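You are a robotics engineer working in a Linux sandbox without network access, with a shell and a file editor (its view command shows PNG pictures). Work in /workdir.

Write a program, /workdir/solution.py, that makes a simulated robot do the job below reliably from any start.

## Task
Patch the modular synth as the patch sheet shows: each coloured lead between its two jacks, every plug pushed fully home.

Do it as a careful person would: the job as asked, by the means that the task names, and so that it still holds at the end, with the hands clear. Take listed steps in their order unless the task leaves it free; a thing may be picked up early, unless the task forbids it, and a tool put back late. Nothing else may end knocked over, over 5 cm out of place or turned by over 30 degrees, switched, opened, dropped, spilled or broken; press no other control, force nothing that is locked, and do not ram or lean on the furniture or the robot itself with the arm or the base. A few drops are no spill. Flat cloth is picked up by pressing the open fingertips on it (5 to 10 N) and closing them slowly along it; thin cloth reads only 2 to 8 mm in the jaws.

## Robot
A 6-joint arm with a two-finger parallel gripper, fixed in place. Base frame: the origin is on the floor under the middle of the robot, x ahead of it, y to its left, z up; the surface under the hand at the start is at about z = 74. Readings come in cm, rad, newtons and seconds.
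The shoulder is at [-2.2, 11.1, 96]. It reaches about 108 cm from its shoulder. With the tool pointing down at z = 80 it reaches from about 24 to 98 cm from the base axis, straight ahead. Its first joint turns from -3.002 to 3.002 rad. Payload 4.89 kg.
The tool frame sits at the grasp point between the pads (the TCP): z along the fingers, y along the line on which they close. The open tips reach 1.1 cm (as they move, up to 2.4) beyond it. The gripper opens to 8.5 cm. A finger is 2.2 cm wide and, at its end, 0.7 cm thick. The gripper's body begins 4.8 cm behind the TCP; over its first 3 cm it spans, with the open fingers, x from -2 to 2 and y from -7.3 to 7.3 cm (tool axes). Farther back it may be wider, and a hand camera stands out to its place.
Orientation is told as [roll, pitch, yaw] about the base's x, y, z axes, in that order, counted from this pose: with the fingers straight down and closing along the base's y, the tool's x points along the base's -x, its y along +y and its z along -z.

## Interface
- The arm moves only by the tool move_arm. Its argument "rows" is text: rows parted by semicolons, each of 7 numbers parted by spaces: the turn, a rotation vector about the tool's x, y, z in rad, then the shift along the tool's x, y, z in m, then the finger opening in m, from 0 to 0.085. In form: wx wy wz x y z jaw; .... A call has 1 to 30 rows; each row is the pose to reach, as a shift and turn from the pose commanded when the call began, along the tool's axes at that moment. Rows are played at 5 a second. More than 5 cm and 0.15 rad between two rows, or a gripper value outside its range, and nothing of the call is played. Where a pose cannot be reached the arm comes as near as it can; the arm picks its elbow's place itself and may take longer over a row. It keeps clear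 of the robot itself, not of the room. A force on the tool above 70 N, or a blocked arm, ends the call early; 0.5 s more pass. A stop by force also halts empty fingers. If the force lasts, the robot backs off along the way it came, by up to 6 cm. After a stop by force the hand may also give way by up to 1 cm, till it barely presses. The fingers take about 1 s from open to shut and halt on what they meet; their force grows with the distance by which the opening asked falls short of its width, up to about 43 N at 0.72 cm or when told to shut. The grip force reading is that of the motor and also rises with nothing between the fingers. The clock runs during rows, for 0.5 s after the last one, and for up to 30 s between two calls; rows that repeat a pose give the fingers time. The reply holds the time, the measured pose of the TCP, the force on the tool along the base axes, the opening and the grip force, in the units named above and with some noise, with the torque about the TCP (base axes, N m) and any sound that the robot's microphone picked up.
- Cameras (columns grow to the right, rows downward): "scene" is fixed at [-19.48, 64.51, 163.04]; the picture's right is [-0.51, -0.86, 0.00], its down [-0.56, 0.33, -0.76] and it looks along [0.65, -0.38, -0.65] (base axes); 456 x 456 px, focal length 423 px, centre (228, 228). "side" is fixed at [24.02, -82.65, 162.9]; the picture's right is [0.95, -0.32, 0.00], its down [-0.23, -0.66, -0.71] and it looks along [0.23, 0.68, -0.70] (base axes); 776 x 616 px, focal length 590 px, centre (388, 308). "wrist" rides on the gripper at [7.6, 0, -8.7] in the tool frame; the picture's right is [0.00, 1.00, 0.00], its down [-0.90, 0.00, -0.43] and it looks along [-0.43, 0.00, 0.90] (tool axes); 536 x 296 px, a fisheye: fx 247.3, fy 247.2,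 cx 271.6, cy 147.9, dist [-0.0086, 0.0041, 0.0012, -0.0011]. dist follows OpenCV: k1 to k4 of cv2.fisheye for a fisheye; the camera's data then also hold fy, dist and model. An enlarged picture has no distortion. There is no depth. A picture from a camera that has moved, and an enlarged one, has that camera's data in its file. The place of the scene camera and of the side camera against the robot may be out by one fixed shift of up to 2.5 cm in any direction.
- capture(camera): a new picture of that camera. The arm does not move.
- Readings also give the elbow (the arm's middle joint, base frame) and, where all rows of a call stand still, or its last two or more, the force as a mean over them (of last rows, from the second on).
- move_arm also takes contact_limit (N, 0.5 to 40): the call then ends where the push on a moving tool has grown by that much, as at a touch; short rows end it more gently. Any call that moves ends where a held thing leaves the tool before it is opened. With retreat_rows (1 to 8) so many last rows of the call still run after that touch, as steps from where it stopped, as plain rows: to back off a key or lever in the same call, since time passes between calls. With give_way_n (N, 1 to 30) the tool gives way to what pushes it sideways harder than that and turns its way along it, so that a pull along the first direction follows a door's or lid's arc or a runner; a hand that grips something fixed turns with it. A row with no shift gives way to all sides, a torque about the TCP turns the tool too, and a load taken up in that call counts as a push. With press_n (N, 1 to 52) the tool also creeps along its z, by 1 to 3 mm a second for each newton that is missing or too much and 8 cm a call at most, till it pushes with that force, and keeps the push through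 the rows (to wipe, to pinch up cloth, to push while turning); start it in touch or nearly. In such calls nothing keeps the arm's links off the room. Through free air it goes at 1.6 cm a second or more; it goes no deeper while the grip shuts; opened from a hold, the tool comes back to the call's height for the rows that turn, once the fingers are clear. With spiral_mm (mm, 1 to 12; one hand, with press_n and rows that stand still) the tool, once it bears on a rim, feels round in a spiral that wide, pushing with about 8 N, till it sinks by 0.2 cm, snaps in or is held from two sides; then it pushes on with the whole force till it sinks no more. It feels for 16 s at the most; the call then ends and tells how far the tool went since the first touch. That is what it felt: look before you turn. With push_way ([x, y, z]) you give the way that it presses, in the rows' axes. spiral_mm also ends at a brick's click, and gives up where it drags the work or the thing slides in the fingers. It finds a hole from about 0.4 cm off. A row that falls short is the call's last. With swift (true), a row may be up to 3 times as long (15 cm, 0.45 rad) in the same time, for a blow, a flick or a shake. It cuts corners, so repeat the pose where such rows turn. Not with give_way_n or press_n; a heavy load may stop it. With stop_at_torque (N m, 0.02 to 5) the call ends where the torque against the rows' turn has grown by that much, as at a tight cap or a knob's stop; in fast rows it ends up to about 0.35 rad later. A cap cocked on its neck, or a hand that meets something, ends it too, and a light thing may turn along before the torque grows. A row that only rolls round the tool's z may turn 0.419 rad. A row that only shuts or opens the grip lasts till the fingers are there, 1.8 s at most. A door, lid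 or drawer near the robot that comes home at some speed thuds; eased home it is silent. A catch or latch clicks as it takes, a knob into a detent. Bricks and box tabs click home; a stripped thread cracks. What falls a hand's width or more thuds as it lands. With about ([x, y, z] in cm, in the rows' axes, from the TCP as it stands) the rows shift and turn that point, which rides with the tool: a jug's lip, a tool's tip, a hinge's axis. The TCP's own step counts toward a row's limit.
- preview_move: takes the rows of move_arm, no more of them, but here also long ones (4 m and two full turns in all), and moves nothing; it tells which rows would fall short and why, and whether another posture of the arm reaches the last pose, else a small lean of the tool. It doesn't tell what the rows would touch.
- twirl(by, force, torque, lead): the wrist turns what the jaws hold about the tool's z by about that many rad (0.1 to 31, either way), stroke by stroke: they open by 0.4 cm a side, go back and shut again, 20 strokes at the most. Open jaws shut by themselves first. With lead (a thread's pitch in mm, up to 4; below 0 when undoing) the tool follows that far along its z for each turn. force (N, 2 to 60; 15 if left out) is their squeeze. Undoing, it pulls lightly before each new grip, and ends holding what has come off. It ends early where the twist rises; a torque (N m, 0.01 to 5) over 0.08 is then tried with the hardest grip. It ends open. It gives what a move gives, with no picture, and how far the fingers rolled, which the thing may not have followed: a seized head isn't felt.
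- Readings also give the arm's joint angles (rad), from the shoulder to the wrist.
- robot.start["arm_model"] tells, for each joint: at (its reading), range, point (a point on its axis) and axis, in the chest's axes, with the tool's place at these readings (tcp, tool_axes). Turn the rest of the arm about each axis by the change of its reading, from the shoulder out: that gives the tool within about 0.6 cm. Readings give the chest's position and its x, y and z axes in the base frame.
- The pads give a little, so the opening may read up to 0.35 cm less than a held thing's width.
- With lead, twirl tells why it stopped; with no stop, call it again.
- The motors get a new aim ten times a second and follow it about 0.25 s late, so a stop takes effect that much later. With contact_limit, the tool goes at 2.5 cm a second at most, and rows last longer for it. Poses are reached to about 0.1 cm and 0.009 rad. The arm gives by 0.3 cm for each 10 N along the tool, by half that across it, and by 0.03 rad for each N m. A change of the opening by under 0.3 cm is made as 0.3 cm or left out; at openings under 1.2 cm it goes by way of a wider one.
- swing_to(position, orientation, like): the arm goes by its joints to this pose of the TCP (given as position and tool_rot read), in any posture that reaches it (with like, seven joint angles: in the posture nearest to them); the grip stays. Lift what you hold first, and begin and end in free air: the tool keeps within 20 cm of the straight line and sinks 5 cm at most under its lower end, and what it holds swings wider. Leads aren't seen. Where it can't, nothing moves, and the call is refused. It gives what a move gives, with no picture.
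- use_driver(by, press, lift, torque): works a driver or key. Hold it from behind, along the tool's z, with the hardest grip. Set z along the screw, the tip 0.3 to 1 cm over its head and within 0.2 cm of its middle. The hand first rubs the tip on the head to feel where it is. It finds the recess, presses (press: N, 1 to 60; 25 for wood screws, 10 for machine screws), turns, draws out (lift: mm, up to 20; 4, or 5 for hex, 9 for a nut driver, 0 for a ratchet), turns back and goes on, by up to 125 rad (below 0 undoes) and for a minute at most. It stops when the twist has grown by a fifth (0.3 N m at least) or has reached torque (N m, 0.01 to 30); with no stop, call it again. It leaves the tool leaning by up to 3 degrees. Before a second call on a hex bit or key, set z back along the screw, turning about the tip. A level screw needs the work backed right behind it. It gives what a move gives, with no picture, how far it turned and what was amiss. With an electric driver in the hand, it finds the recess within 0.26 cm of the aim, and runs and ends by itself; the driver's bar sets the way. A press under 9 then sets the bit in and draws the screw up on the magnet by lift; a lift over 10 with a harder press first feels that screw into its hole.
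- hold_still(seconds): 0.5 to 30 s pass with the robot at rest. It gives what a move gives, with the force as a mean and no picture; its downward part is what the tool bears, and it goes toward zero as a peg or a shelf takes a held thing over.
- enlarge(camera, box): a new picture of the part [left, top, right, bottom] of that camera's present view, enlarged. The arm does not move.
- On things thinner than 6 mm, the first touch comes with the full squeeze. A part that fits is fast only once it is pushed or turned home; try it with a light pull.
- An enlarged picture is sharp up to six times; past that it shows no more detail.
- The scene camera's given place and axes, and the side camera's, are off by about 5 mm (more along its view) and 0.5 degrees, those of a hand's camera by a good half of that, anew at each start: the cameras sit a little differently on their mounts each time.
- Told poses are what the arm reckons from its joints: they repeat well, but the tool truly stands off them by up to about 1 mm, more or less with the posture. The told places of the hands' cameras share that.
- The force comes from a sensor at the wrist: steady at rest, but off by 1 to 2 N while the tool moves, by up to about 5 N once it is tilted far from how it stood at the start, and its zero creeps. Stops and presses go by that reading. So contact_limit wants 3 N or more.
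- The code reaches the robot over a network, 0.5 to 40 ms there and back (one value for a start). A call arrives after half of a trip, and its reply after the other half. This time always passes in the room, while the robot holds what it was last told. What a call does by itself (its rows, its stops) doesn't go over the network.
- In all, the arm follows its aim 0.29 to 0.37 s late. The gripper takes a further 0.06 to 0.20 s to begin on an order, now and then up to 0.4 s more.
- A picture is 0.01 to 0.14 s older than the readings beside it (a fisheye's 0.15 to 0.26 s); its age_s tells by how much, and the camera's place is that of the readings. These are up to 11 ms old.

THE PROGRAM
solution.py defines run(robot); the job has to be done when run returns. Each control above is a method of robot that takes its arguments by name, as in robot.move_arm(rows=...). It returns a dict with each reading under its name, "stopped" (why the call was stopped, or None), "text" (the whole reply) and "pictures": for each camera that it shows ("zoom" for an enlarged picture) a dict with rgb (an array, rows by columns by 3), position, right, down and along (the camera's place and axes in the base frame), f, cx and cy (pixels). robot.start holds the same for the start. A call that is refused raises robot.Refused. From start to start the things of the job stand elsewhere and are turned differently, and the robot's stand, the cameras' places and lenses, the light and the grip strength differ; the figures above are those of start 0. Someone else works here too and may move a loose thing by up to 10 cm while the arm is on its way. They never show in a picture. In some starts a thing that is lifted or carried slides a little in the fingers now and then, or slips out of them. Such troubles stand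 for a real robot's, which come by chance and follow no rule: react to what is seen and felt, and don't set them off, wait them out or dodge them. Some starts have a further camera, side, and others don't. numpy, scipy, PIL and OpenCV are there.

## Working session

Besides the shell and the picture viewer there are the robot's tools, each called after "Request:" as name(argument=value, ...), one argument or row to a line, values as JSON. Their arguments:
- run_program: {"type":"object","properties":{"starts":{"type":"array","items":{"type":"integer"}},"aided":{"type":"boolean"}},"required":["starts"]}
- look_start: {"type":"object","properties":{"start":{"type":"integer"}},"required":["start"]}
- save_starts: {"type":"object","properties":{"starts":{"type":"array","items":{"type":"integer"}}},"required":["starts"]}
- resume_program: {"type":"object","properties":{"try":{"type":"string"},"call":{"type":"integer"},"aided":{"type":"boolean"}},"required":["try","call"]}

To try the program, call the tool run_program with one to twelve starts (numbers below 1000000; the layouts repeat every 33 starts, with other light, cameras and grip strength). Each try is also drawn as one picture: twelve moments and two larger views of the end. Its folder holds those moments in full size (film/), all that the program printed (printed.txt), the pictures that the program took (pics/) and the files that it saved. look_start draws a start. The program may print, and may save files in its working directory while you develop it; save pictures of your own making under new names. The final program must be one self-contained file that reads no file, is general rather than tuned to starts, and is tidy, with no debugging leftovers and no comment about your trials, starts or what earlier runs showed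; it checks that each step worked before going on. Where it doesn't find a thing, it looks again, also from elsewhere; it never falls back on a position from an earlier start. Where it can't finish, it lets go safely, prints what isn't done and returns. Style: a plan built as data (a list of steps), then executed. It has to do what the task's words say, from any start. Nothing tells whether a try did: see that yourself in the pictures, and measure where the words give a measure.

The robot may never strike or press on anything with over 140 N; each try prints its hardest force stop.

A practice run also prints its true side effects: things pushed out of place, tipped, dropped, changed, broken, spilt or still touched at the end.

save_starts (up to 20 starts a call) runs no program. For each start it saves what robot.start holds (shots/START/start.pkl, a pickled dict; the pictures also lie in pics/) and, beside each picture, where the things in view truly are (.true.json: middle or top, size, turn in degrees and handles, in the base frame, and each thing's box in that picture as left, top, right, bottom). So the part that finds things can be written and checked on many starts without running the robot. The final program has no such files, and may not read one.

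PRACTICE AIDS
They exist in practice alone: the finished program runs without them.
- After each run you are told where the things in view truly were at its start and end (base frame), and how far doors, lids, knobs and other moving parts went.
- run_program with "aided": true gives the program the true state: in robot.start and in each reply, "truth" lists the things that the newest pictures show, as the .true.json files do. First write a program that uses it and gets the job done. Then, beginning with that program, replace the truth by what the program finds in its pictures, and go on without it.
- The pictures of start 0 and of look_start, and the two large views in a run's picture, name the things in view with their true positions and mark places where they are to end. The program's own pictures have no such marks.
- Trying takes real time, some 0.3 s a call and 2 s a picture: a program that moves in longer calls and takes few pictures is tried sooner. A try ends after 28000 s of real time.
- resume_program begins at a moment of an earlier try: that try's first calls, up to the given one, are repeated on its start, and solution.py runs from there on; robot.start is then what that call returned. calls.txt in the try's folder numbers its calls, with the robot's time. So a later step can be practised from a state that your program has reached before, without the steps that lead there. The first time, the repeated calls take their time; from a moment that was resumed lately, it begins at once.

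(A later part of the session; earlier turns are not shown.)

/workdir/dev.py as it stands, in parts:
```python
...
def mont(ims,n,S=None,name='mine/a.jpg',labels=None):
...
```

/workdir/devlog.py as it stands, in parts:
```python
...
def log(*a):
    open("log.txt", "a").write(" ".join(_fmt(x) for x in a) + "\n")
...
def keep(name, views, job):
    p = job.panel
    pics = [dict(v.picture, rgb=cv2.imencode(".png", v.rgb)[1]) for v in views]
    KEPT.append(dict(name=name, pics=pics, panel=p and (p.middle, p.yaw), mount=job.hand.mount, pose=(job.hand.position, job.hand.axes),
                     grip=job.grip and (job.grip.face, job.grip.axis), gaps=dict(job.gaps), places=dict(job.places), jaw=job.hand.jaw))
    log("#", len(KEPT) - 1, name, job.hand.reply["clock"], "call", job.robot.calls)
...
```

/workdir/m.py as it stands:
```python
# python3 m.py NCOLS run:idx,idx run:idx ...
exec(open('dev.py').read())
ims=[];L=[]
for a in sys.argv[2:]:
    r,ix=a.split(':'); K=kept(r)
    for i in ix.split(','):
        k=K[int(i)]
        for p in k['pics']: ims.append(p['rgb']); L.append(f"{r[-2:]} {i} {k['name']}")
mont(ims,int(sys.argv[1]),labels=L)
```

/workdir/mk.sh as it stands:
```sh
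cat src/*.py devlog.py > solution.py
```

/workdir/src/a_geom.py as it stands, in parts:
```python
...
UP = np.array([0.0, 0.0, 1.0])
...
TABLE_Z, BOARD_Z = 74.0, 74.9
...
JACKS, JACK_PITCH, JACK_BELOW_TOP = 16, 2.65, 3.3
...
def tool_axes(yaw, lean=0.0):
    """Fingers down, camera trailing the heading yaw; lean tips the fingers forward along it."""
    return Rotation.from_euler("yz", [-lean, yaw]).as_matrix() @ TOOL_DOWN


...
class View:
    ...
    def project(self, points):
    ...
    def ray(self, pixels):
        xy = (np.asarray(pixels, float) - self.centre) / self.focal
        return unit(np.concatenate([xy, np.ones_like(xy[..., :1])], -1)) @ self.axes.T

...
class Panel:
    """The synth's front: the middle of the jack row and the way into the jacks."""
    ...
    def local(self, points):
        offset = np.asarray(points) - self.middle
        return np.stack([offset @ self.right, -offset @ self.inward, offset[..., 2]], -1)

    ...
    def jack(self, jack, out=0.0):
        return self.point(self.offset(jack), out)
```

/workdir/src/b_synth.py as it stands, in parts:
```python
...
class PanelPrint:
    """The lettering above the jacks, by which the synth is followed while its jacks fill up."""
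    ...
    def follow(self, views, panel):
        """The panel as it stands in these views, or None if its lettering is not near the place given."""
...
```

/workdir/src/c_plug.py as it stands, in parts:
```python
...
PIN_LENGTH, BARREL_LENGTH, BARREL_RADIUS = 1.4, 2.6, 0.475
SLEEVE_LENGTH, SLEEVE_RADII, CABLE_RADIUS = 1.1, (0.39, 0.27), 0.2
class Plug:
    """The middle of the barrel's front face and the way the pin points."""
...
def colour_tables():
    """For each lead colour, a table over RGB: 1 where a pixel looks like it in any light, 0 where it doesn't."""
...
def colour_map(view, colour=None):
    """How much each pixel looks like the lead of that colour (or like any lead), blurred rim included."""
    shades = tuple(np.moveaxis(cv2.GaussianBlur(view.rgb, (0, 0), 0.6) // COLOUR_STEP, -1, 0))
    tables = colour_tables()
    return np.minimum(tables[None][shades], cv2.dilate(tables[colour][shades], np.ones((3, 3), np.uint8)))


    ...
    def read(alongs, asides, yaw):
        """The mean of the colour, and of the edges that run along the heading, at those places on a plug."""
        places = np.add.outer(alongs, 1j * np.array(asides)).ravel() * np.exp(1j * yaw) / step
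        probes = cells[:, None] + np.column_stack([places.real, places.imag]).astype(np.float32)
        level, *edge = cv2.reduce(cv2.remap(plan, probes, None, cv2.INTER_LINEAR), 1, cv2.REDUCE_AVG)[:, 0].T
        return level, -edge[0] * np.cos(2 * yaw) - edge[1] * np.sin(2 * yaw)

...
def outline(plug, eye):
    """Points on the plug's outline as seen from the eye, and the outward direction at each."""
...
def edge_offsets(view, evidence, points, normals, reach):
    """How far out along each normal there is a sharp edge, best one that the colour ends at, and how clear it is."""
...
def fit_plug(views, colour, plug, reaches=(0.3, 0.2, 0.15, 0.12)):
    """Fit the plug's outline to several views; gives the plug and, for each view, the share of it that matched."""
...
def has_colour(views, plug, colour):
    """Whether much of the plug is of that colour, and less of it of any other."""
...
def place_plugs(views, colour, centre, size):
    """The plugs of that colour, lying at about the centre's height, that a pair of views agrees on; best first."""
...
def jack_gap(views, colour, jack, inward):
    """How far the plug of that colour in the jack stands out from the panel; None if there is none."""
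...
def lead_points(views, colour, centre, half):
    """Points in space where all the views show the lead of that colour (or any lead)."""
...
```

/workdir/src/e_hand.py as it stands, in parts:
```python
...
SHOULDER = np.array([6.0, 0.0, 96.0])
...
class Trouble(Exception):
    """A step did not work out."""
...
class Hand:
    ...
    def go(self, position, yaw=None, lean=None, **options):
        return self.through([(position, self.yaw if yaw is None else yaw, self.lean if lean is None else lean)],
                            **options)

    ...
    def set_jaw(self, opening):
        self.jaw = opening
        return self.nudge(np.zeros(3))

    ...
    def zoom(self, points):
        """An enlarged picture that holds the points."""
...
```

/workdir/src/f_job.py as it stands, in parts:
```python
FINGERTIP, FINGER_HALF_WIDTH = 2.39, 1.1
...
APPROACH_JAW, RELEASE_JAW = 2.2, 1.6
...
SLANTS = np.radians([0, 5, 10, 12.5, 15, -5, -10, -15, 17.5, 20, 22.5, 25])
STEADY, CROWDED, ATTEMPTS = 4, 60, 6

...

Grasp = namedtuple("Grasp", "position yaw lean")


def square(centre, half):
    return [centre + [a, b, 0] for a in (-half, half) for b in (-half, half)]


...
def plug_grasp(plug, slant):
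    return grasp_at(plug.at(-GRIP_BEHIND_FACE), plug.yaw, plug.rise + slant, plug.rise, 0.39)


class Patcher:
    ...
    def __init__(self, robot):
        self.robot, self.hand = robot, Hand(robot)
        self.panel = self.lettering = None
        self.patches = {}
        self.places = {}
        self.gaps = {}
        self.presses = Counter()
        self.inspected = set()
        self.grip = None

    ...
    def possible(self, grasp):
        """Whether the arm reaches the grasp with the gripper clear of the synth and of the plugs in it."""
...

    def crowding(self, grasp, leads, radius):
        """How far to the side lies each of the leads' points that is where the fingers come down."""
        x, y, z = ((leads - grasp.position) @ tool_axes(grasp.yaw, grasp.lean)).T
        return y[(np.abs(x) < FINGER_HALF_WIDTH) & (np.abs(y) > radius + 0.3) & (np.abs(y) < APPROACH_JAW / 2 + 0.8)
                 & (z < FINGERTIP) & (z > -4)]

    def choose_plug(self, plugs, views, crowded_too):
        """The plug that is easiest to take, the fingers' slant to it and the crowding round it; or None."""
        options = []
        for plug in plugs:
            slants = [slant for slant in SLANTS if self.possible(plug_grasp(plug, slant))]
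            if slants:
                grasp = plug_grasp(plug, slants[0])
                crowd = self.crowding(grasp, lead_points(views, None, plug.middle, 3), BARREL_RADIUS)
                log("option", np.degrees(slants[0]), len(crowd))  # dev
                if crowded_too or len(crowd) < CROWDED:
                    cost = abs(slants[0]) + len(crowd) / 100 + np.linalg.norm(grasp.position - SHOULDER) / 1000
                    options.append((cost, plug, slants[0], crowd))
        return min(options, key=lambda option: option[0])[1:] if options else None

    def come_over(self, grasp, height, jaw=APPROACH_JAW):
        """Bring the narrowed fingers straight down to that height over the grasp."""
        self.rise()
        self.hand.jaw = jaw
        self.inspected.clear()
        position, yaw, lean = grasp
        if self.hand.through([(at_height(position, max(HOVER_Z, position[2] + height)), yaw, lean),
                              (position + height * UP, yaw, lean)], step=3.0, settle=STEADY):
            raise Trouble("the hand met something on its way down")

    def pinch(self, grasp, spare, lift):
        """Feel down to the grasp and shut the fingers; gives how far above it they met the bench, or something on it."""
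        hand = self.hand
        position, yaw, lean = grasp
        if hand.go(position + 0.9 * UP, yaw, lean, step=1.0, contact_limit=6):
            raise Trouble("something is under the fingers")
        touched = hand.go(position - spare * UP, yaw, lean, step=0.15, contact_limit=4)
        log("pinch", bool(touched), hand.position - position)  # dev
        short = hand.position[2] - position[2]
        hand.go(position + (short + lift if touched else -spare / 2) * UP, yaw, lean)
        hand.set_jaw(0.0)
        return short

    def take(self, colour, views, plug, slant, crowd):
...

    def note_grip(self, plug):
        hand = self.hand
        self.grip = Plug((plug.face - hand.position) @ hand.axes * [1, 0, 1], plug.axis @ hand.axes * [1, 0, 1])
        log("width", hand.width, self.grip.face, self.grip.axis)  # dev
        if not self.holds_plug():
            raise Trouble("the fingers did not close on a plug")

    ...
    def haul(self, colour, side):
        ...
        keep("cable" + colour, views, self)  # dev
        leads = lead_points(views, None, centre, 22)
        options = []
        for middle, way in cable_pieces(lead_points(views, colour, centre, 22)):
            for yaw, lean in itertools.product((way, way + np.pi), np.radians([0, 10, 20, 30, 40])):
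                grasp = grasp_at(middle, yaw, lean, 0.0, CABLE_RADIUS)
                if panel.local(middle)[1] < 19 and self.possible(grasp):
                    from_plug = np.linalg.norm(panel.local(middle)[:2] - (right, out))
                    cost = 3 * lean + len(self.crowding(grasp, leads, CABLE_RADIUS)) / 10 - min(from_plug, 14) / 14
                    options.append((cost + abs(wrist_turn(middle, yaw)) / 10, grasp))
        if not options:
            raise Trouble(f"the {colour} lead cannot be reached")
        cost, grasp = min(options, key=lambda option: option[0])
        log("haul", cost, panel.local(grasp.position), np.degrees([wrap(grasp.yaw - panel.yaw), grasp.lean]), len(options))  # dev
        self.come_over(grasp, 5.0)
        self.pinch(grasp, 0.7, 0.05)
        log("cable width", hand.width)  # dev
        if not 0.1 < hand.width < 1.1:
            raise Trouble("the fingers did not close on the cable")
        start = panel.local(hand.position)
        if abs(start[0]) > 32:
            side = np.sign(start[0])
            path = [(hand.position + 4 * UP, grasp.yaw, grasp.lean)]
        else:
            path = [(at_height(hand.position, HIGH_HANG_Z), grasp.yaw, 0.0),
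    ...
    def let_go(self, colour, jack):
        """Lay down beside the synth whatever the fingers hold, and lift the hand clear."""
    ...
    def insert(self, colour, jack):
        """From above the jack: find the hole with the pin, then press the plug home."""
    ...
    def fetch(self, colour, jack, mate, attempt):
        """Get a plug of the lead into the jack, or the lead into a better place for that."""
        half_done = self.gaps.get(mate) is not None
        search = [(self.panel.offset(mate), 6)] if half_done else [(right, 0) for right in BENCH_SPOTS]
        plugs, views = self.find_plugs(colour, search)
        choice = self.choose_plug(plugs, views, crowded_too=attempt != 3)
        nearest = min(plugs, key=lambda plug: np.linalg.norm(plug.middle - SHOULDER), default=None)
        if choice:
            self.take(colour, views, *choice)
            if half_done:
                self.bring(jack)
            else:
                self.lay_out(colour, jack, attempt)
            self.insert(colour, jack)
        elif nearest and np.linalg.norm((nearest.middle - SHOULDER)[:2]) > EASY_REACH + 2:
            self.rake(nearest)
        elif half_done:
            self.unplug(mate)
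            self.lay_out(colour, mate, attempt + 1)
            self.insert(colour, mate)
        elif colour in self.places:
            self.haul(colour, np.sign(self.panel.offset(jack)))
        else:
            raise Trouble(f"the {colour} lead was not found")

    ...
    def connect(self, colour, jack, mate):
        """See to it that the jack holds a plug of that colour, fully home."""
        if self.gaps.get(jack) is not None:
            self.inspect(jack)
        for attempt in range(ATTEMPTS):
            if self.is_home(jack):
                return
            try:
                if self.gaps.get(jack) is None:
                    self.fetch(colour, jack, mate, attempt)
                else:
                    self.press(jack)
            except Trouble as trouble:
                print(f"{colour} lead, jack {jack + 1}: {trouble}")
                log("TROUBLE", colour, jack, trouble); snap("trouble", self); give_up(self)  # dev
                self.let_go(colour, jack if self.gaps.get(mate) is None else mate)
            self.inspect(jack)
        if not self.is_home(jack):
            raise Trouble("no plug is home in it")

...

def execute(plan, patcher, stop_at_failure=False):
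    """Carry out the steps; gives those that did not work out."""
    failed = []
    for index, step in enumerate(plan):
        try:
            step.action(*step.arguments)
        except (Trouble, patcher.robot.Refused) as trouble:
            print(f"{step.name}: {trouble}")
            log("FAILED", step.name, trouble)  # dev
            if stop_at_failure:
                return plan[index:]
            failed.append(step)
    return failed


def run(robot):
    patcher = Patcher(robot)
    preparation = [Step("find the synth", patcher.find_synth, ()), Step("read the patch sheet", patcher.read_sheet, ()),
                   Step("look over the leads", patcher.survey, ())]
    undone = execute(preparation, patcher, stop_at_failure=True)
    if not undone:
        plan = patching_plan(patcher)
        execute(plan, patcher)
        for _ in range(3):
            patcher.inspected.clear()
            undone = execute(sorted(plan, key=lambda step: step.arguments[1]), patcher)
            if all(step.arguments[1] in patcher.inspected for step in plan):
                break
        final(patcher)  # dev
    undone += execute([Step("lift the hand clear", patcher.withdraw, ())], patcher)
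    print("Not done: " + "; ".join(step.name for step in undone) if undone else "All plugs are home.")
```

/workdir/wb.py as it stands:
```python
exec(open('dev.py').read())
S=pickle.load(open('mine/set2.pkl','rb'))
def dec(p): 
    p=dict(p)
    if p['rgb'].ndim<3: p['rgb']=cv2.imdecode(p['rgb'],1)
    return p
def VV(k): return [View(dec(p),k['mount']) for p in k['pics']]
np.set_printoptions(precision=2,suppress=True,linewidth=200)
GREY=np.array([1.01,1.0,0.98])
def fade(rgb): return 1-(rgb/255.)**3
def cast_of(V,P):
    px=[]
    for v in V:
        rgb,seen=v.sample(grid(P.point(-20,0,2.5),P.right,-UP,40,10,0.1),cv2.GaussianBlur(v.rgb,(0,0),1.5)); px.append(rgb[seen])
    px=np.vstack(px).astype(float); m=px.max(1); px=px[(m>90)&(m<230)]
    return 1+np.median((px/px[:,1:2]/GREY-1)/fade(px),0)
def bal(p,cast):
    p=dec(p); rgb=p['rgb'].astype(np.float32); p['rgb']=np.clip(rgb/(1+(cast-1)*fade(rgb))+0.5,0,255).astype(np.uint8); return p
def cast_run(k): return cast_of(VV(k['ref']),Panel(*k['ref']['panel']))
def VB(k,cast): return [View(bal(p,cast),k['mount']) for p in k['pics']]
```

Request:
resume_program(
  try="022_start82",
  call=198,
)

```text
start 82: the program ran to its end; ended at 1047 s after 299 calls; force stops 0; side effects: none; picture: runs/023_start82/film.png
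truly, at the start (base frame, cm): blue synth lead middle [10.5, 85.8, 74.2]; blue synth plug middle [14.9, 95.3, 74.5], turned 98.0 degrees; blue synth plug middle [18.3, 92.9, 74.5], turned 54.0 degrees; yellow synth lead middle [88.8, 21.6, 75.1]; yellow synth plug middle [94.6, 30.4, 75.4], turned 1.0 degrees; yellow synth plug middle [97.5, 27.4, 75.4], turned -32.0 degrees; green synth lead middle [32.9, 77.5, 75.1]; green synth plug middle [38.7, 86.2, 75.4], turned 126.0 degrees; green synth plug middle [41.7, 83.3, 75.4], turned -13.0 degrees; red synth lead middle [52.9, 37.3, 75.1]; red synth plug middle [44.1, 43.2, 75.4], turned -153.0 degrees; red synth plug middle [47.1, 46.1, 75.4], turned -148.0 degrees; orange synth lead middle [97.3, 4.6, 74.2]; orange synth plug middle [104.2, 12.4, 74.5], turned -12.0 degrees; orange synth plug middle [106.7, 9.0, 74.5], turned -41.0 degrees; purple synth lead middle [30.6, 59.7, 75.1]
truly, at the end (base frame, cm): blue synth lead middle [10.5, 85.8, 74.2]; blue synth plug middle [14.9, 95.3, 74.5], turned 98.0 degrees; blue synth plug middle [18.3, 92.9, 74.5], turned 54.0 degrees; yellow synth lead middle [89.0, 21.8, 75.1]; yellow synth plug middle [94.8, 30.6, 75.4], turned 112.0 degrees; yellow synth plug middle [97.7, 27.5, 75.4], turned -23.0 degrees; green synth lead middle [32.9, 77.5, 75.1]; green synth plug middle [38.8, 86.3, 75.4], turned 115.0 degrees; green synth plug middle [41.7, 83.3, 75.4], turned 16.0 degrees; red synth lead middle [52.9, 37.4, 75.1]; red synth plug middle [44.2, 43.3, 75.4], turned 68.0 degrees; red synth plug middle [47.2, 46.2, 75.4], turned 76.0 degrees; orange synth lead middle [97.3, 4.6, 74.2]; orange synth plug middle [104.2, 12.4, 74.5], turned -12.0 degrees; orange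 synth plug middle [106.7, 9.0, 74.5], turned -41.0 degrees; purple synth lead middle [65.2, 27.9, 78.6]
purple lead, jack 12: a cable kept the fingers from a firm hold of the purple plug
purple lead, jack 12: a cable kept the fingers from a firm hold of the purple plug
purple lead, jack 12: a cable kept the fingers from a firm hold of the purple plug
purple lead, jack 12: a cable kept the fingers from a firm hold of the purple plug
purple lead, jack 12: a cable kept the fingers from a firm hold of the purple plug
a: no plug is home in it
pink lead, jack 16: a cable kept the fingers from a firm hold of the pink plug
```

```bash
cd /workdir; cut -c1-230 runs/023_start82/log.txt
```

```text
# 0 wide 441.10 call 5
# 1 nearpurple 449.10 call 9
purple [[35.38 7.81 -9.30] [-93.86 0.22] [1.00 1.00]]
option 0.00 193
# 2 lastpurple 454.60 call 12
last look [1.00] [1.00 1.00 1.00] [0.02 0.03 0.13] [0.01 0.00 0.00] 0.35
pinch True [-0.01 0.07 0.33]
room -1 2.25 True
TROUBLE purple 11 a cable kept the fingers from a firm hold of the purple plug
# 3 trouble 466.20 call 19
# 4 check 474.50 call 24
panel moved [0.01 -0.05] 0.00
GAP 11
# 5 wide 480.00 call 27
# 6 nearpurple 487.80 call 31
purple [[35.38 7.84 -9.29] [-94.13 0.04] [1.00 1.00]]
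option 0.00 142
# 7 lastpurple 493.20 call 34
last look [1.00] [1.00 1.00 1.00] [0.04 -0.01 0.18] [0.01 0.00 0.01] 0.53
pinch True [-0.01 0.01 0.24]
room -1 2.22 True
TROUBLE purple 11 a cable kept the fingers from a firm hold of the purple plug
# 8 trouble 506.20 call 41
# 9 check 514.60 call 46
panel moved [-0.01 0.02] 0.02
GAP 11
# 10 wide 520.20 call 49
# 11 nearpurple 527.80 call 53
purple [[34.89 6.05 -9.31] [-86.64 -0.08] [1.00 1.00]]
option 0.00 110
# 12 lastpurple 533.20 call 56
last look [1.00] [1.00 1.00 1.00] [-0.02 0.02 0.12] [-0.00 0.00 -0.00] -0.19
pinch True [0.03 -0.01 0.18]
room -1 2.24 True
TROUBLE purple 11 a cable kept the fingers from a firm hold of the purple plug
# 13 trouble 546.30 call 63
# 14 check 554.40 call 68
panel moved [0.01 -0.00] -0.01
GAP 11
# 15 wide 560.90 call 71
# 16 nearpurple 568.30 call 75
purple [[34.20 4.50 -9.36] [-84.51 -0.50] [1.00 1.00]]
option 0.00 70
# 17 check 576.80 call 80
panel moved [-0.01 0.00] -0.02
GAP 13 [13 -0.01]
width 0.96 [-1.67 0.00 1.91] [-1.00 0.00 -0.00]
unplug 13 -0.00:2,-4.1,0 0.38:1,-2.6,-1 0.82:1,-0.3,-1 1.19:1,-0.1,-1 1.51:1,-0.1,-1 1.80:1,-0.0,-1
# 18 pre 638.90 call 96
panel moved [0.01 0.01] -0.03
# 19 heldpurple 638.90 call 97
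slip [-0.01 -0.01] -0.35 2
enter 0.00 1.53:0,0.4,-0 1.30:0,0.5,-1 1.07:0,2.0,2 0.88:0,4.6,1 0.62:-0,4.0,-0
width 0.91 [-1.61 -0.00 1.93] [-1.00 -0.00 0.00]
press 13 0.62:0,5.6,1 0.32:0,5.2,-0 0.03:0,4.9,1 0.01:-0,11.3,2 -0.01:0,10.1,-0 -0.07:-0,11.5,1
# 20 check 689.80 call 122
panel moved [0.01 -0.07] 0.08
GAP 11
# 21 wide 695.70 call 125
# 22 nearpurple 703.60 call 129
purple [[38.54 5.51 -9.26] [-100.98 -1.19] [1.00 0.93]]
option 0.00 712
# 23 lastpurple 709.10 call 132
last look [0.93] [0.89 0.93 0.93] [-0.07 0.14 0.40] [-0.00 0.01 0.07] 3.30
pinch True [0.02 0.02 0.70]
room -1 2.25 True
TROUBLE purple 11 a cable kept the fingers from a firm hold of the purple plug
# 24 trouble 719.80 call 139
# 25 check 728.10 call 144
panel moved [-0.02 0.01] -0.00
GAP 11
# 26 wide 734.00 call 147
# 27 nearpurple 741.90 call 151
purple [[38.39 5.39 -9.29] [-98.37 0.21] [0.93 0.96]]
option 0.00 736
# 28 lastpurple 747.50 call 154
last look [1.00] [0.89 0.96 1.00] [0.01 0.01 -0.03] [0.01 0.00 0.01] 0.92
pinch True [-0.03 0.09 0.84]
room -1 2.25 True
TROUBLE purple 11 a cable kept the fingers from a firm hold of the purple plug
# 29 trouble 758.10 call 161
# 30 check 766.10 call 166
panel moved [0.01 -0.01] 0.00
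GAP 11
FAILED a no plug is home in it
# 31 mid 766.10 call 167
# 32 wide 772.30 call 170
# 33 wide 775.50 call 172
# 34 wide 777.40 call 174
# 35 wide 780.40 call 176
# 36 wide 782.20 call 178
# 37 wide 784.30 call 180
# 38 nearpink 793.10 call 184
pink
# 39 wide 800.80 call 187
# 40 nearpink 809.20 call 191
pink
# 41 nearpink 815.00 call 195
pink [[38.57 6.56 -9.30] [-104.68 0.70] [0.93 0.89]]
option 0.00 1810
# 42 lastpink 826.50 call 199
last look [1.00] [0.93 0.93 0.96] [-0.02 0.13 0.25] [0.02 0.01 0.00] 0.36
pinch True [0.08 0.01 0.84]
room 1 2.25 True
TROUBLE pink 15 a cable kept the fingers from a firm hold of the pink plug
# 43 trouble 836.90 call 206
# 44 check 845.50 call 211
panel moved [0.00 0.02] 0.04
GAP 15 [13 0.00]
# 45 wide 850.90 call 214
# 46 nearpink 859.30 call 218
pink [[38.70 14.41 -9.29] [-96.62 -0.37] [1.00 1.00]] [[38.56 6.59 -9.31] [-104.82 0.62] [0.89 0.93]]
option 0.00 0
option 0.00 791
# 47 lastpink 864.90 call 221
last look [1.00] [1.00 1.00 1.00] [-0.03 0.09 0.16] [0.01 0.00 0.02] 1.00
pinch False [0.03 0.01 -0.09]
width 0.96 [-1.53 0.00 1.93] [-1.00 -0.00 -0.00]
# 48 pre 902.10 call 229
panel moved [0.01 -0.02] -0.06
# 49 heldpink 902.10 call 230
slip [-0.09 -0.00] 1.24 2
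enter 0.00 1.54:-0,-0.2,1 1.24:-0,-0.0,1 1.04:1,1.5,2 0.88:-0,3.8,2 0.62:0,4.1,1
width 0.96 [-1.61 -0.00 1.92] [-1.00 -0.00 0.00]
press 15 0.61:0,5.7,1 0.28:0,5.4,1 0.00:0,5.1,1 -0.12:1,8.7,4 -0.17:1,8.3,2
# 50 check 948.20 call 254
panel moved [0.03 -0.10] 0.27
GAP 15 [13 0.02] [15 0.02]
# 51 wide 953.90 call 257
# 52 nearpink 963.20 call 261
pink [[31.10 9.16 -9.25] [-106.36 -0.26] [1.00 1.00]]
option -10.00 0
# 53 lastpink 968.80 call 264
last look [1.00] [1.00 1.00 1.00] [-0.02 0.07 0.22] [0.01 -0.00 0.01] 0.82
pinch True [0.02 -0.04 -0.12]
width 0.96 [-1.48 -0.00 1.90] [-0.98 -0.00 -0.17]
# 54 pre 990.80 call 270
panel moved [0.02 -0.00] -0.19
# 55 heldpink 990.80 call 271
slip [-0.03 0.02] 1.29 2
enter 0.00 1.49:-0,0.4,-1 1.26:-0,0.4,-0 1.06:0,2.6,1 0.88:-0,4.9,-0 0.63:-1,4.8,-0
width 0.91 [-1.59 -0.00 1.84] [-1.00 -0.00 -0.00]
press 14 0.66:-1,6.0,1 0.39:0,5.3,-1 0.09:1,7.9,-1 -0.04:-0,8.4,0 -0.13:2,8.0,0 -0.21:1,10.3,1
# 56 check 1041.90 call 296
panel moved [0.03 -0.08] 0.41
GAP 14 [13 -0.02] [14 -0.02] [15 -0.02]
FINAL [10 None] [11 None] [12 None] [13 -0.02] [14 -0.02] [15 -0.02]
# 57 end 1046.60 call 299
```

```bash
cd /workdir && python3 m.py 4 023_start82:2,7,12,16,22,23,28,42,46,57
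```

```text
(no output)
```

View /workdir/mine/a.jpg

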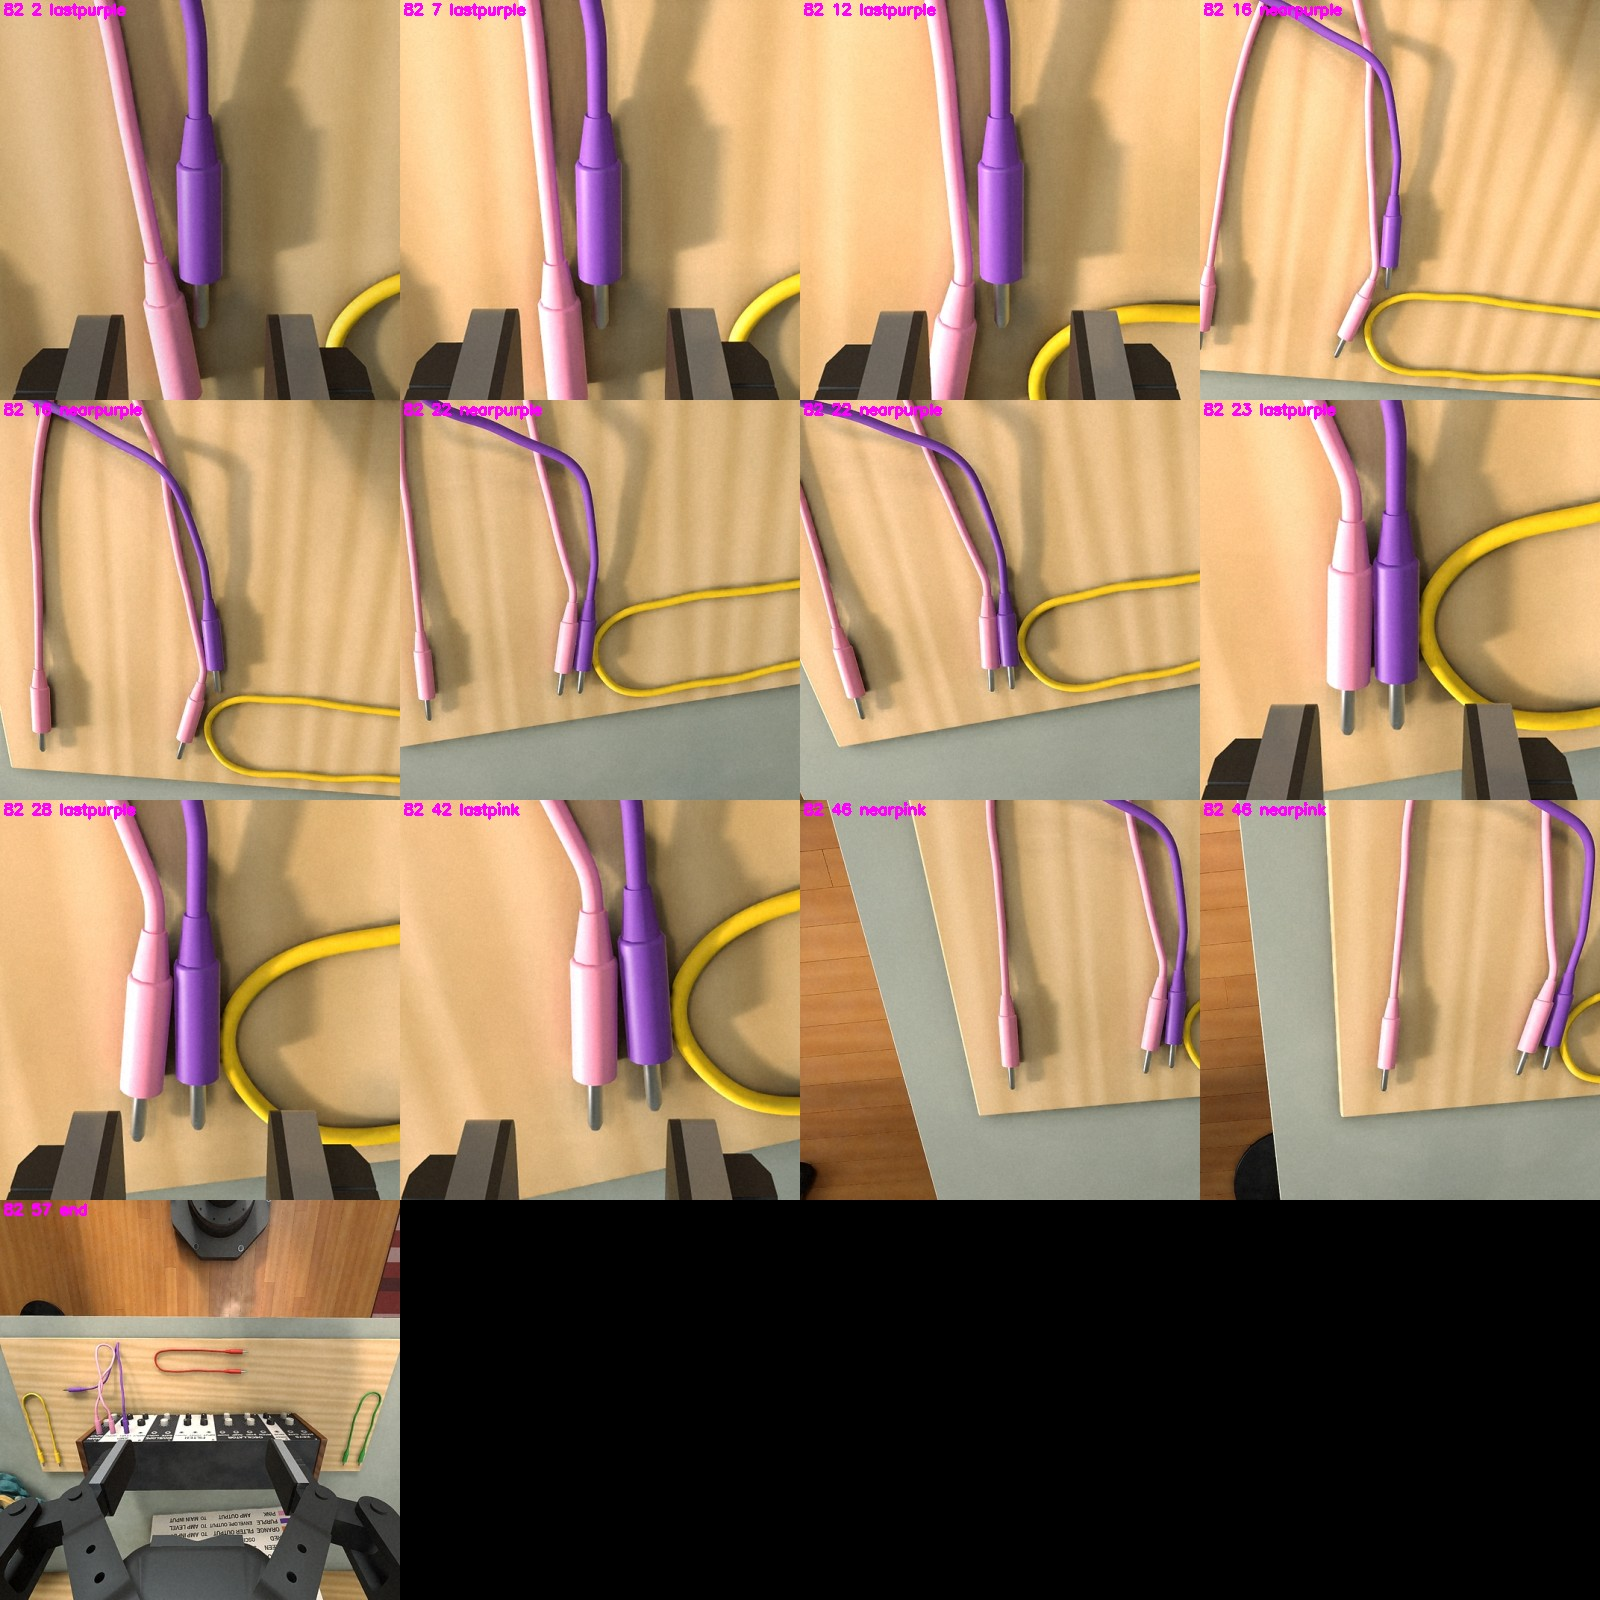

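```bash
cd /workdir && python3 - <<'EOF'
s=open('src/f_job.py').read()
def rep(a,b):
    global s
    assert s.count(a)==1,(s.count(a),a)
    s=s.replace(a,b)
a=s.index('    def crowding('); b=s.index('    def come_over(')
s=s[:a]+'''    def crowding(self, grasp, leads, radius):
        """How many points of leads lie where the fingers come down."""
        x, y, z = ((leads - grasp.position) @ tool_axes(grasp.yaw, grasp.lean)).T
        return np.sum((np.abs(x) < FINGER_HALF_WIDTH) & (np.abs(y) > radius + 0.3) & (np.abs(y) < APPROACH_JAW / 2 + 0.8)
                      & (z < FINGERTIP) & (z > -4))

    def choose_plug(self, plugs, views, crowded_too):
        """The plug that is easiest to take, the fingers' slant to it and whether leads lie close by; or None."""
        options = []
        for plug in plugs:
            slants = [slant for slant in SLANTS if self.possible(plug_grasp(plug, slant))]
            if slants:
                grasp = plug_grasp(plug, slants[0])
                crowding = self.crowding(grasp, lead_points(views, None, plug.middle, 3), BARREL_RADIUS)
                log("option", np.degrees(slants[0]), crowding)  # dev
                if crowded_too or crowding < CROWDED:
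                    cost = abs(slants[0]) + crowding / 100 + np.linalg.norm(grasp.position - SHOULDER) / 1000
                    options.append((cost, plug, slants[0], crowding >= CROWDED))
        return min(options, key=lambda option: option[0])[1:] if options else None

'''+s[b:]
a=s.index('    def pinch('); b=s.index('    def note_grip(')
s=s[:a]+'''    def feel_down(self, grasp, spare, lift):
        """Lower the fingers to the grasp, or to just above what they meet first; gives how far short they stopped."""
        hand = self.hand
        position, yaw, lean = grasp
        if hand.go(position + 0.9 * UP, yaw, lean, step=1.0, contact_limit=6):
            raise Trouble("something is under the fingers")
        touched = hand.go(position - spare * UP, yaw, lean, step=0.15, contact_limit=4)
        log("pinch", bool(touched), hand.position - position)  # dev
        short = hand.position[2] - position[2]
        hand.go(position + (short + lift if touched else -spare / 2) * UP, yaw, lean)
        return short

    def take(self, colour, views, plug, slant, crowded):
        """Make sure from close above that the plug still lies there, and take it by its barrel."""
        self.come_over(plug_grasp(plug, slant), 6.0)
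        view = self.hand.zoom(square(plug.middle, 3))
        keep("last" + colour, [view], self)  # dev
        here, matches = fit_plug([view], colour, plug)
        if matches[0] < 0.6 or not has_colour([view], here, colour):
            raise Trouble(f"the {colour} plug is no longer where it was seen")
        seen, _ = fit_plug([*views, view], colour, plug)
        log("last look", matches, _, here.middle - plug.middle, seen.middle - plug.middle, np.degrees(seen.rise - plug.rise))  # dev
        if self.feel_down(plug_grasp(seen, slant), 0.3, 0.13) > 0.15 and crowded:
            raise Crowded(f"a cable beside the {colour} plug is in the fingers' way")
        self.grip_plug(seen)

'''+s[b:]
rep('''    def note_grip(self, plug):
        hand = self.hand
''','''    def grip_plug(self, plug):
        """Shut the fingers on the plug and note where it sits in the tool's axes."""
        hand = self.hand
        hand.set_jaw(0.0)
''')
rep('''        hand.set_jaw(0.0)
        self.note_grip(plug)
''','''        self.grip_plug(plug)
''')
rep('''        self.pinch(grasp, 0.7, 0.05)
''','''        self.feel_down(grasp, 0.7, 0.05)
        hand.set_jaw(0.0)
''')
rep('''len(self.crowding(grasp, leads, CABLE_RADIUS))''','''self.crowding(grasp, leads, CABLE_RADIUS)''')
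rep('''crowded_too=attempt != 3)''','''crowded_too=attempt % 2 == 0)''')
rep('''STEADY, CROWDED, ATTEMPTS = 4, 60, 6''','''STEADY, CROWDED, ATTEMPTS = 4, 100, 6''')
rep('''Grasp = namedtuple("Grasp", "position yaw lean")
''','''Grasp = namedtuple("Grasp", "position yaw lean")


class Crowded(Trouble):
    """Another lead is in the way, and had better be patched first."""
''')
rep('''        self.inspected = set()
''','''        self.inspected, self.postponed = set(), set()
''')
rep('''                self.let_go(colour, jack if self.gaps.get(mate) is None else mate)
''','''                half_done = self.gaps.get(mate) is not None
                self.let_go(colour, mate if half_done else jack)
                if isinstance(trouble, Crowded) and half_done and jack not in self.postponed:
                    self.postponed.add(jack)
                    raise
''')
a=s.index('def execute('); b=s.index('def run(')
s=s[:a]+'''def execute(plan, patcher, stop_at_failure=False):
    """Carry out the steps; gives those that did not work out. A crowded step waits until the next lead is in."""
    waiting, failed = list(plan), []
    while waiting and not (failed and stop_at_failure):
        step = waiting.pop(0)
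        try:
            step.action(*step.arguments)
        except Crowded:
            waiting.insert(2, step)
        except (Trouble, patcher.robot.Refused) as trouble:
            print(f"{step.name}: {trouble}")
            log("FAILED", step.name, trouble)  # dev
            failed.append(step)
    return failed + waiting


'''+s[b:]
open('src/f_job.py','w').write(s)
EOF
sh mk.sh; sed -n '/^def run/,$p' src/f_job.py; cat > t16.py <<'EOF'
exec(open('wb.py').read())
from multiprocessing import Pool
colour_tables()
PAT={'blue': [0, 3], 'yellow': [1, 10], 'green': [2, 8], 'red': [5, 7], 'orange': [9, 12], 'purple': [11, 13], 'pink': [14, 15]}
COL={j:c for c in PAT for j in PAT[c]}
def job(n):
    k=S[n]; cast=cast_run(k); s=n+' '; res=[]
    for q in k['near'][:14]:
        c=q['name'][4:]; r=[]
        for cs in (np.ones(3),cast):
            V=VB(q,cs); d=V[0].ray(np.array(V[0].rgb.shape[1::-1])/2); cen=V[0].position+d*(BOARD_Z-V[0].position[2])/d[2]
            r.append(place_plugs(V,c,cen,16))
        a,b=r
        dd=max([min([np.linalg.norm(p.face-o.face) for o in b],default=9) for p in a],default=0)
        s+=f' {c[:2]}{len(a)}{len(b)}'+(f'({dd:.2f})' if dd>0.05 else '')
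    return s
for s in Pool(2).imap(job,[n for n in S if n[9:] in ('2','61','41','52','65','82','51','95','37','44')]): print(s,flush=True)
EOF
time python3 t16.py
```

```text
def run(robot):
    patcher = Patcher(robot)
    preparation = [Step("find the synth", patcher.find_synth, ()), Step("read the patch sheet", patcher.read_sheet, ()),
                   Step("look over the leads", patcher.survey, ())]
    undone = execute(preparation, patcher, stop_at_failure=True)
    if not undone:
        plan = patching_plan(patcher)
        execute(plan, patcher)
        for _ in range(3):
            patcher.inspected.clear()
            undone = execute(sorted(plan, key=lambda step: step.arguments[1]), patcher)
            if all(step.arguments[1] in patcher.inspected for step in plan):
                break
        final(patcher)  # dev
    undone += execute([Step("lift the hand clear", patcher.withdraw, ())], patcher)
    print("Not done: " + "; ".join(step.name for step in undone) if undone else "All plugs are home.")
019_start2  pi22 pi11 pu22 pu11 re22 re11 gr22 gr11 ye22 ye11 bl22 bl11 or22 or11
020_start51  pi22 pi11 pu22 pu11 re22 re11 ye22 ye11 gr22 gr11 bl22 bl11 or22 or11
020_start61  pi22 pi11 pu22 pu11 re22 re11 ye22 ye11 gr22 gr11 bl22 bl22 bl11 or22
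021_start37  pi00 pi00 pi00 pi00 pi00 pi00 pi00 pi00 pi22 pi11 pu22 pu11 re22 re11
021_start41  pi22 pi11 pu22 pu11 re22 re11 gr22 gr11 ye22 ye11 or22 or11 bl22 bl11
021_start44  pi22 pi11 pu22 pu11 re22 re11 ye22 ye11 gr22 gr11 bl22 bl11 or22 or11
021_start52  pi22 pi11 pu22 pu11 re22 re11 ye22 ye11 gr22 gr11 or22 or11 bl22 bl11
021_start65  pi22 pi11 pu22 pu11 re22 re11 ye22 ye11 gr22 gr11 or22 or11 bl22 bl11
021_start82  pu22 pu11 pu00 pu00 pu00 pu00 pu00 pu00 pu00 pu00 pu00 pu00 pu00 pu00
021_start95  pi22 pi11 pu22 pu11 re22 re11 ye22 ye11 gr22 gr11 or22 or01 or00 or11
real	3m42.736s
user	7m7.362s
sys	0m1.345s
```

```bash
cd /workdir && cat > t17.py <<'EOF'
exec(open('wb.py').read())
from multiprocessing import Pool
colour_tables()
PAT={'blue': [0, 3], 'yellow': [1, 10], 'green': [2, 8], 'red': [5, 7], 'orange': [9, 12], 'purple': [11, 13], 'pink': [14, 15]}
COL={j:c for c in PAT for j in PAT[c]}
def job(n):
    k=S[n]; cast=cast_run(k); s=n+' '; D=[]
    for q in k['check'][-7:]:
        P=Panel(*q['panel']); V0=VB(q,np.ones(3)); V=VB(q,cast)
        P=PanelPrint(VV(k['ref']),Panel(*k['ref']['panel'])).follow(V,P) or P
        mid=int(round(P.local((V[0].position+V[1].position)/2)[0]/JACK_PITCH+7.5))
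        for j in (mid-1,mid,mid+1):
            if j in COL:
                a=jack_gap(V0,COL[j],P.jack(j),P.inward); b=jack_gap(V,COL[j],P.jack(j),P.inward)
                if a is None or b is None or abs(a-b)>0.02: s+=f' {j}:{a and round(a,2)},{b and round(b,2)}'
                else: D.append(b)
    return s+f' n={len(D)} {min(D):.3f} {max(D):.3f}'
for s in Pool(2).imap(job,[n for n in S if n[9:] in ('2','61','41','52','65','51','95','37','44','49','64','46')]): print(s,flush=True)
EOF
time python3 t17.py
```

```text
019_start2  14:0.02,0.06 14:0.05,0.07 n=15 -0.016 0.018
020_start46  n=17 -0.030 -0.001
020_start49  12:None,None 12:None,None 12:None,None 12:None,None 12:None,None 12:None,None n=15 -0.045 0.049
020_start51  n=17 -0.018 0.021
020_start61  n=17 -0.030 0.038
020_start64  n=17 -0.001 0.040
021_start37  n=17 -0.010 0.022
021_start41  14:-0.0,0.02 n=16 -0.016 0.034
021_start44  n=17 -0.020 0.025
021_start52  n=17 -0.019 0.017
021_start65  n=17 -0.017 0.014
021_start95  n=17 -0.002 0.028
real	1m19.206s
user	2m24.884s
sys	0m0.782s
```

```bash
cd /workdir && cat > t13.py <<'EOF'
exec(open('wb.py').read())
ims=[];L=[]
for n in ['019_start2']:
    k=S[n]; cast=cast_run(k)
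    for q in k['check'][-2:]:
        P=Panel(*q['panel']); V=VB(q,cast); P=PanelPrint(VV(k['ref']),Panel(*k['ref']['panel'])).follow(V,P)
        for cs in (np.ones(3),cast):
            V=VB(q,cs); jack=P.jack(14)
            for out in (0.06,0.35):
                plug,m=fit_plug(V,'pink',Plug(jack-out*P.inward,P.inward),(0.2,0.13,0.1)); print(P.local(plug.face)-P.local(jack),m)
            plug,m=fit_plug(V,'pink',Plug(jack-0.06*P.inward,P.inward),(0.2,0.13,0.1))
            for v in V:
                c=v.project(plug.face).astype(int); x0,y0=c-45
                im=cv2.resize(v.rgb[y0:y0+90,x0:x0+90],None,fx=4,fy=4,interpolation=cv2.INTER_CUBIC)
                pts,nr=outline(plug,v.position); off,_=edge_offsets(v,colour_map(v,'pink'),pts,nr,0.1)
                for u in v.project(pts+off[:,None]*nr): cv2.circle(im,tuple(((u-[x0,y0]+.5)*4).astype(int).tolist()),2,(0,255,0),-1)
                ims.append(im); L.append(str(cs))
mont(ims,4,labels=L)
EOF
python3 t13.py
```

```text
[ 0.02  0.02 -0.02] [1. 1.]
[ 0.04  2.4  -0.06] [0.25 0.25]
[ 0.02  0.06 -0.02] [1. 1.]
[ 0.02  0.06 -0.01] [1. 1.]
[0.02 0.05 0.08] [1. 1.]
[0.04 1.45 0.1 ] [0.43 0.5 ]
[0.02 0.07 0.07] [1. 1.]
[0.04 1.26 0.1 ] [0.43 0.57]
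```

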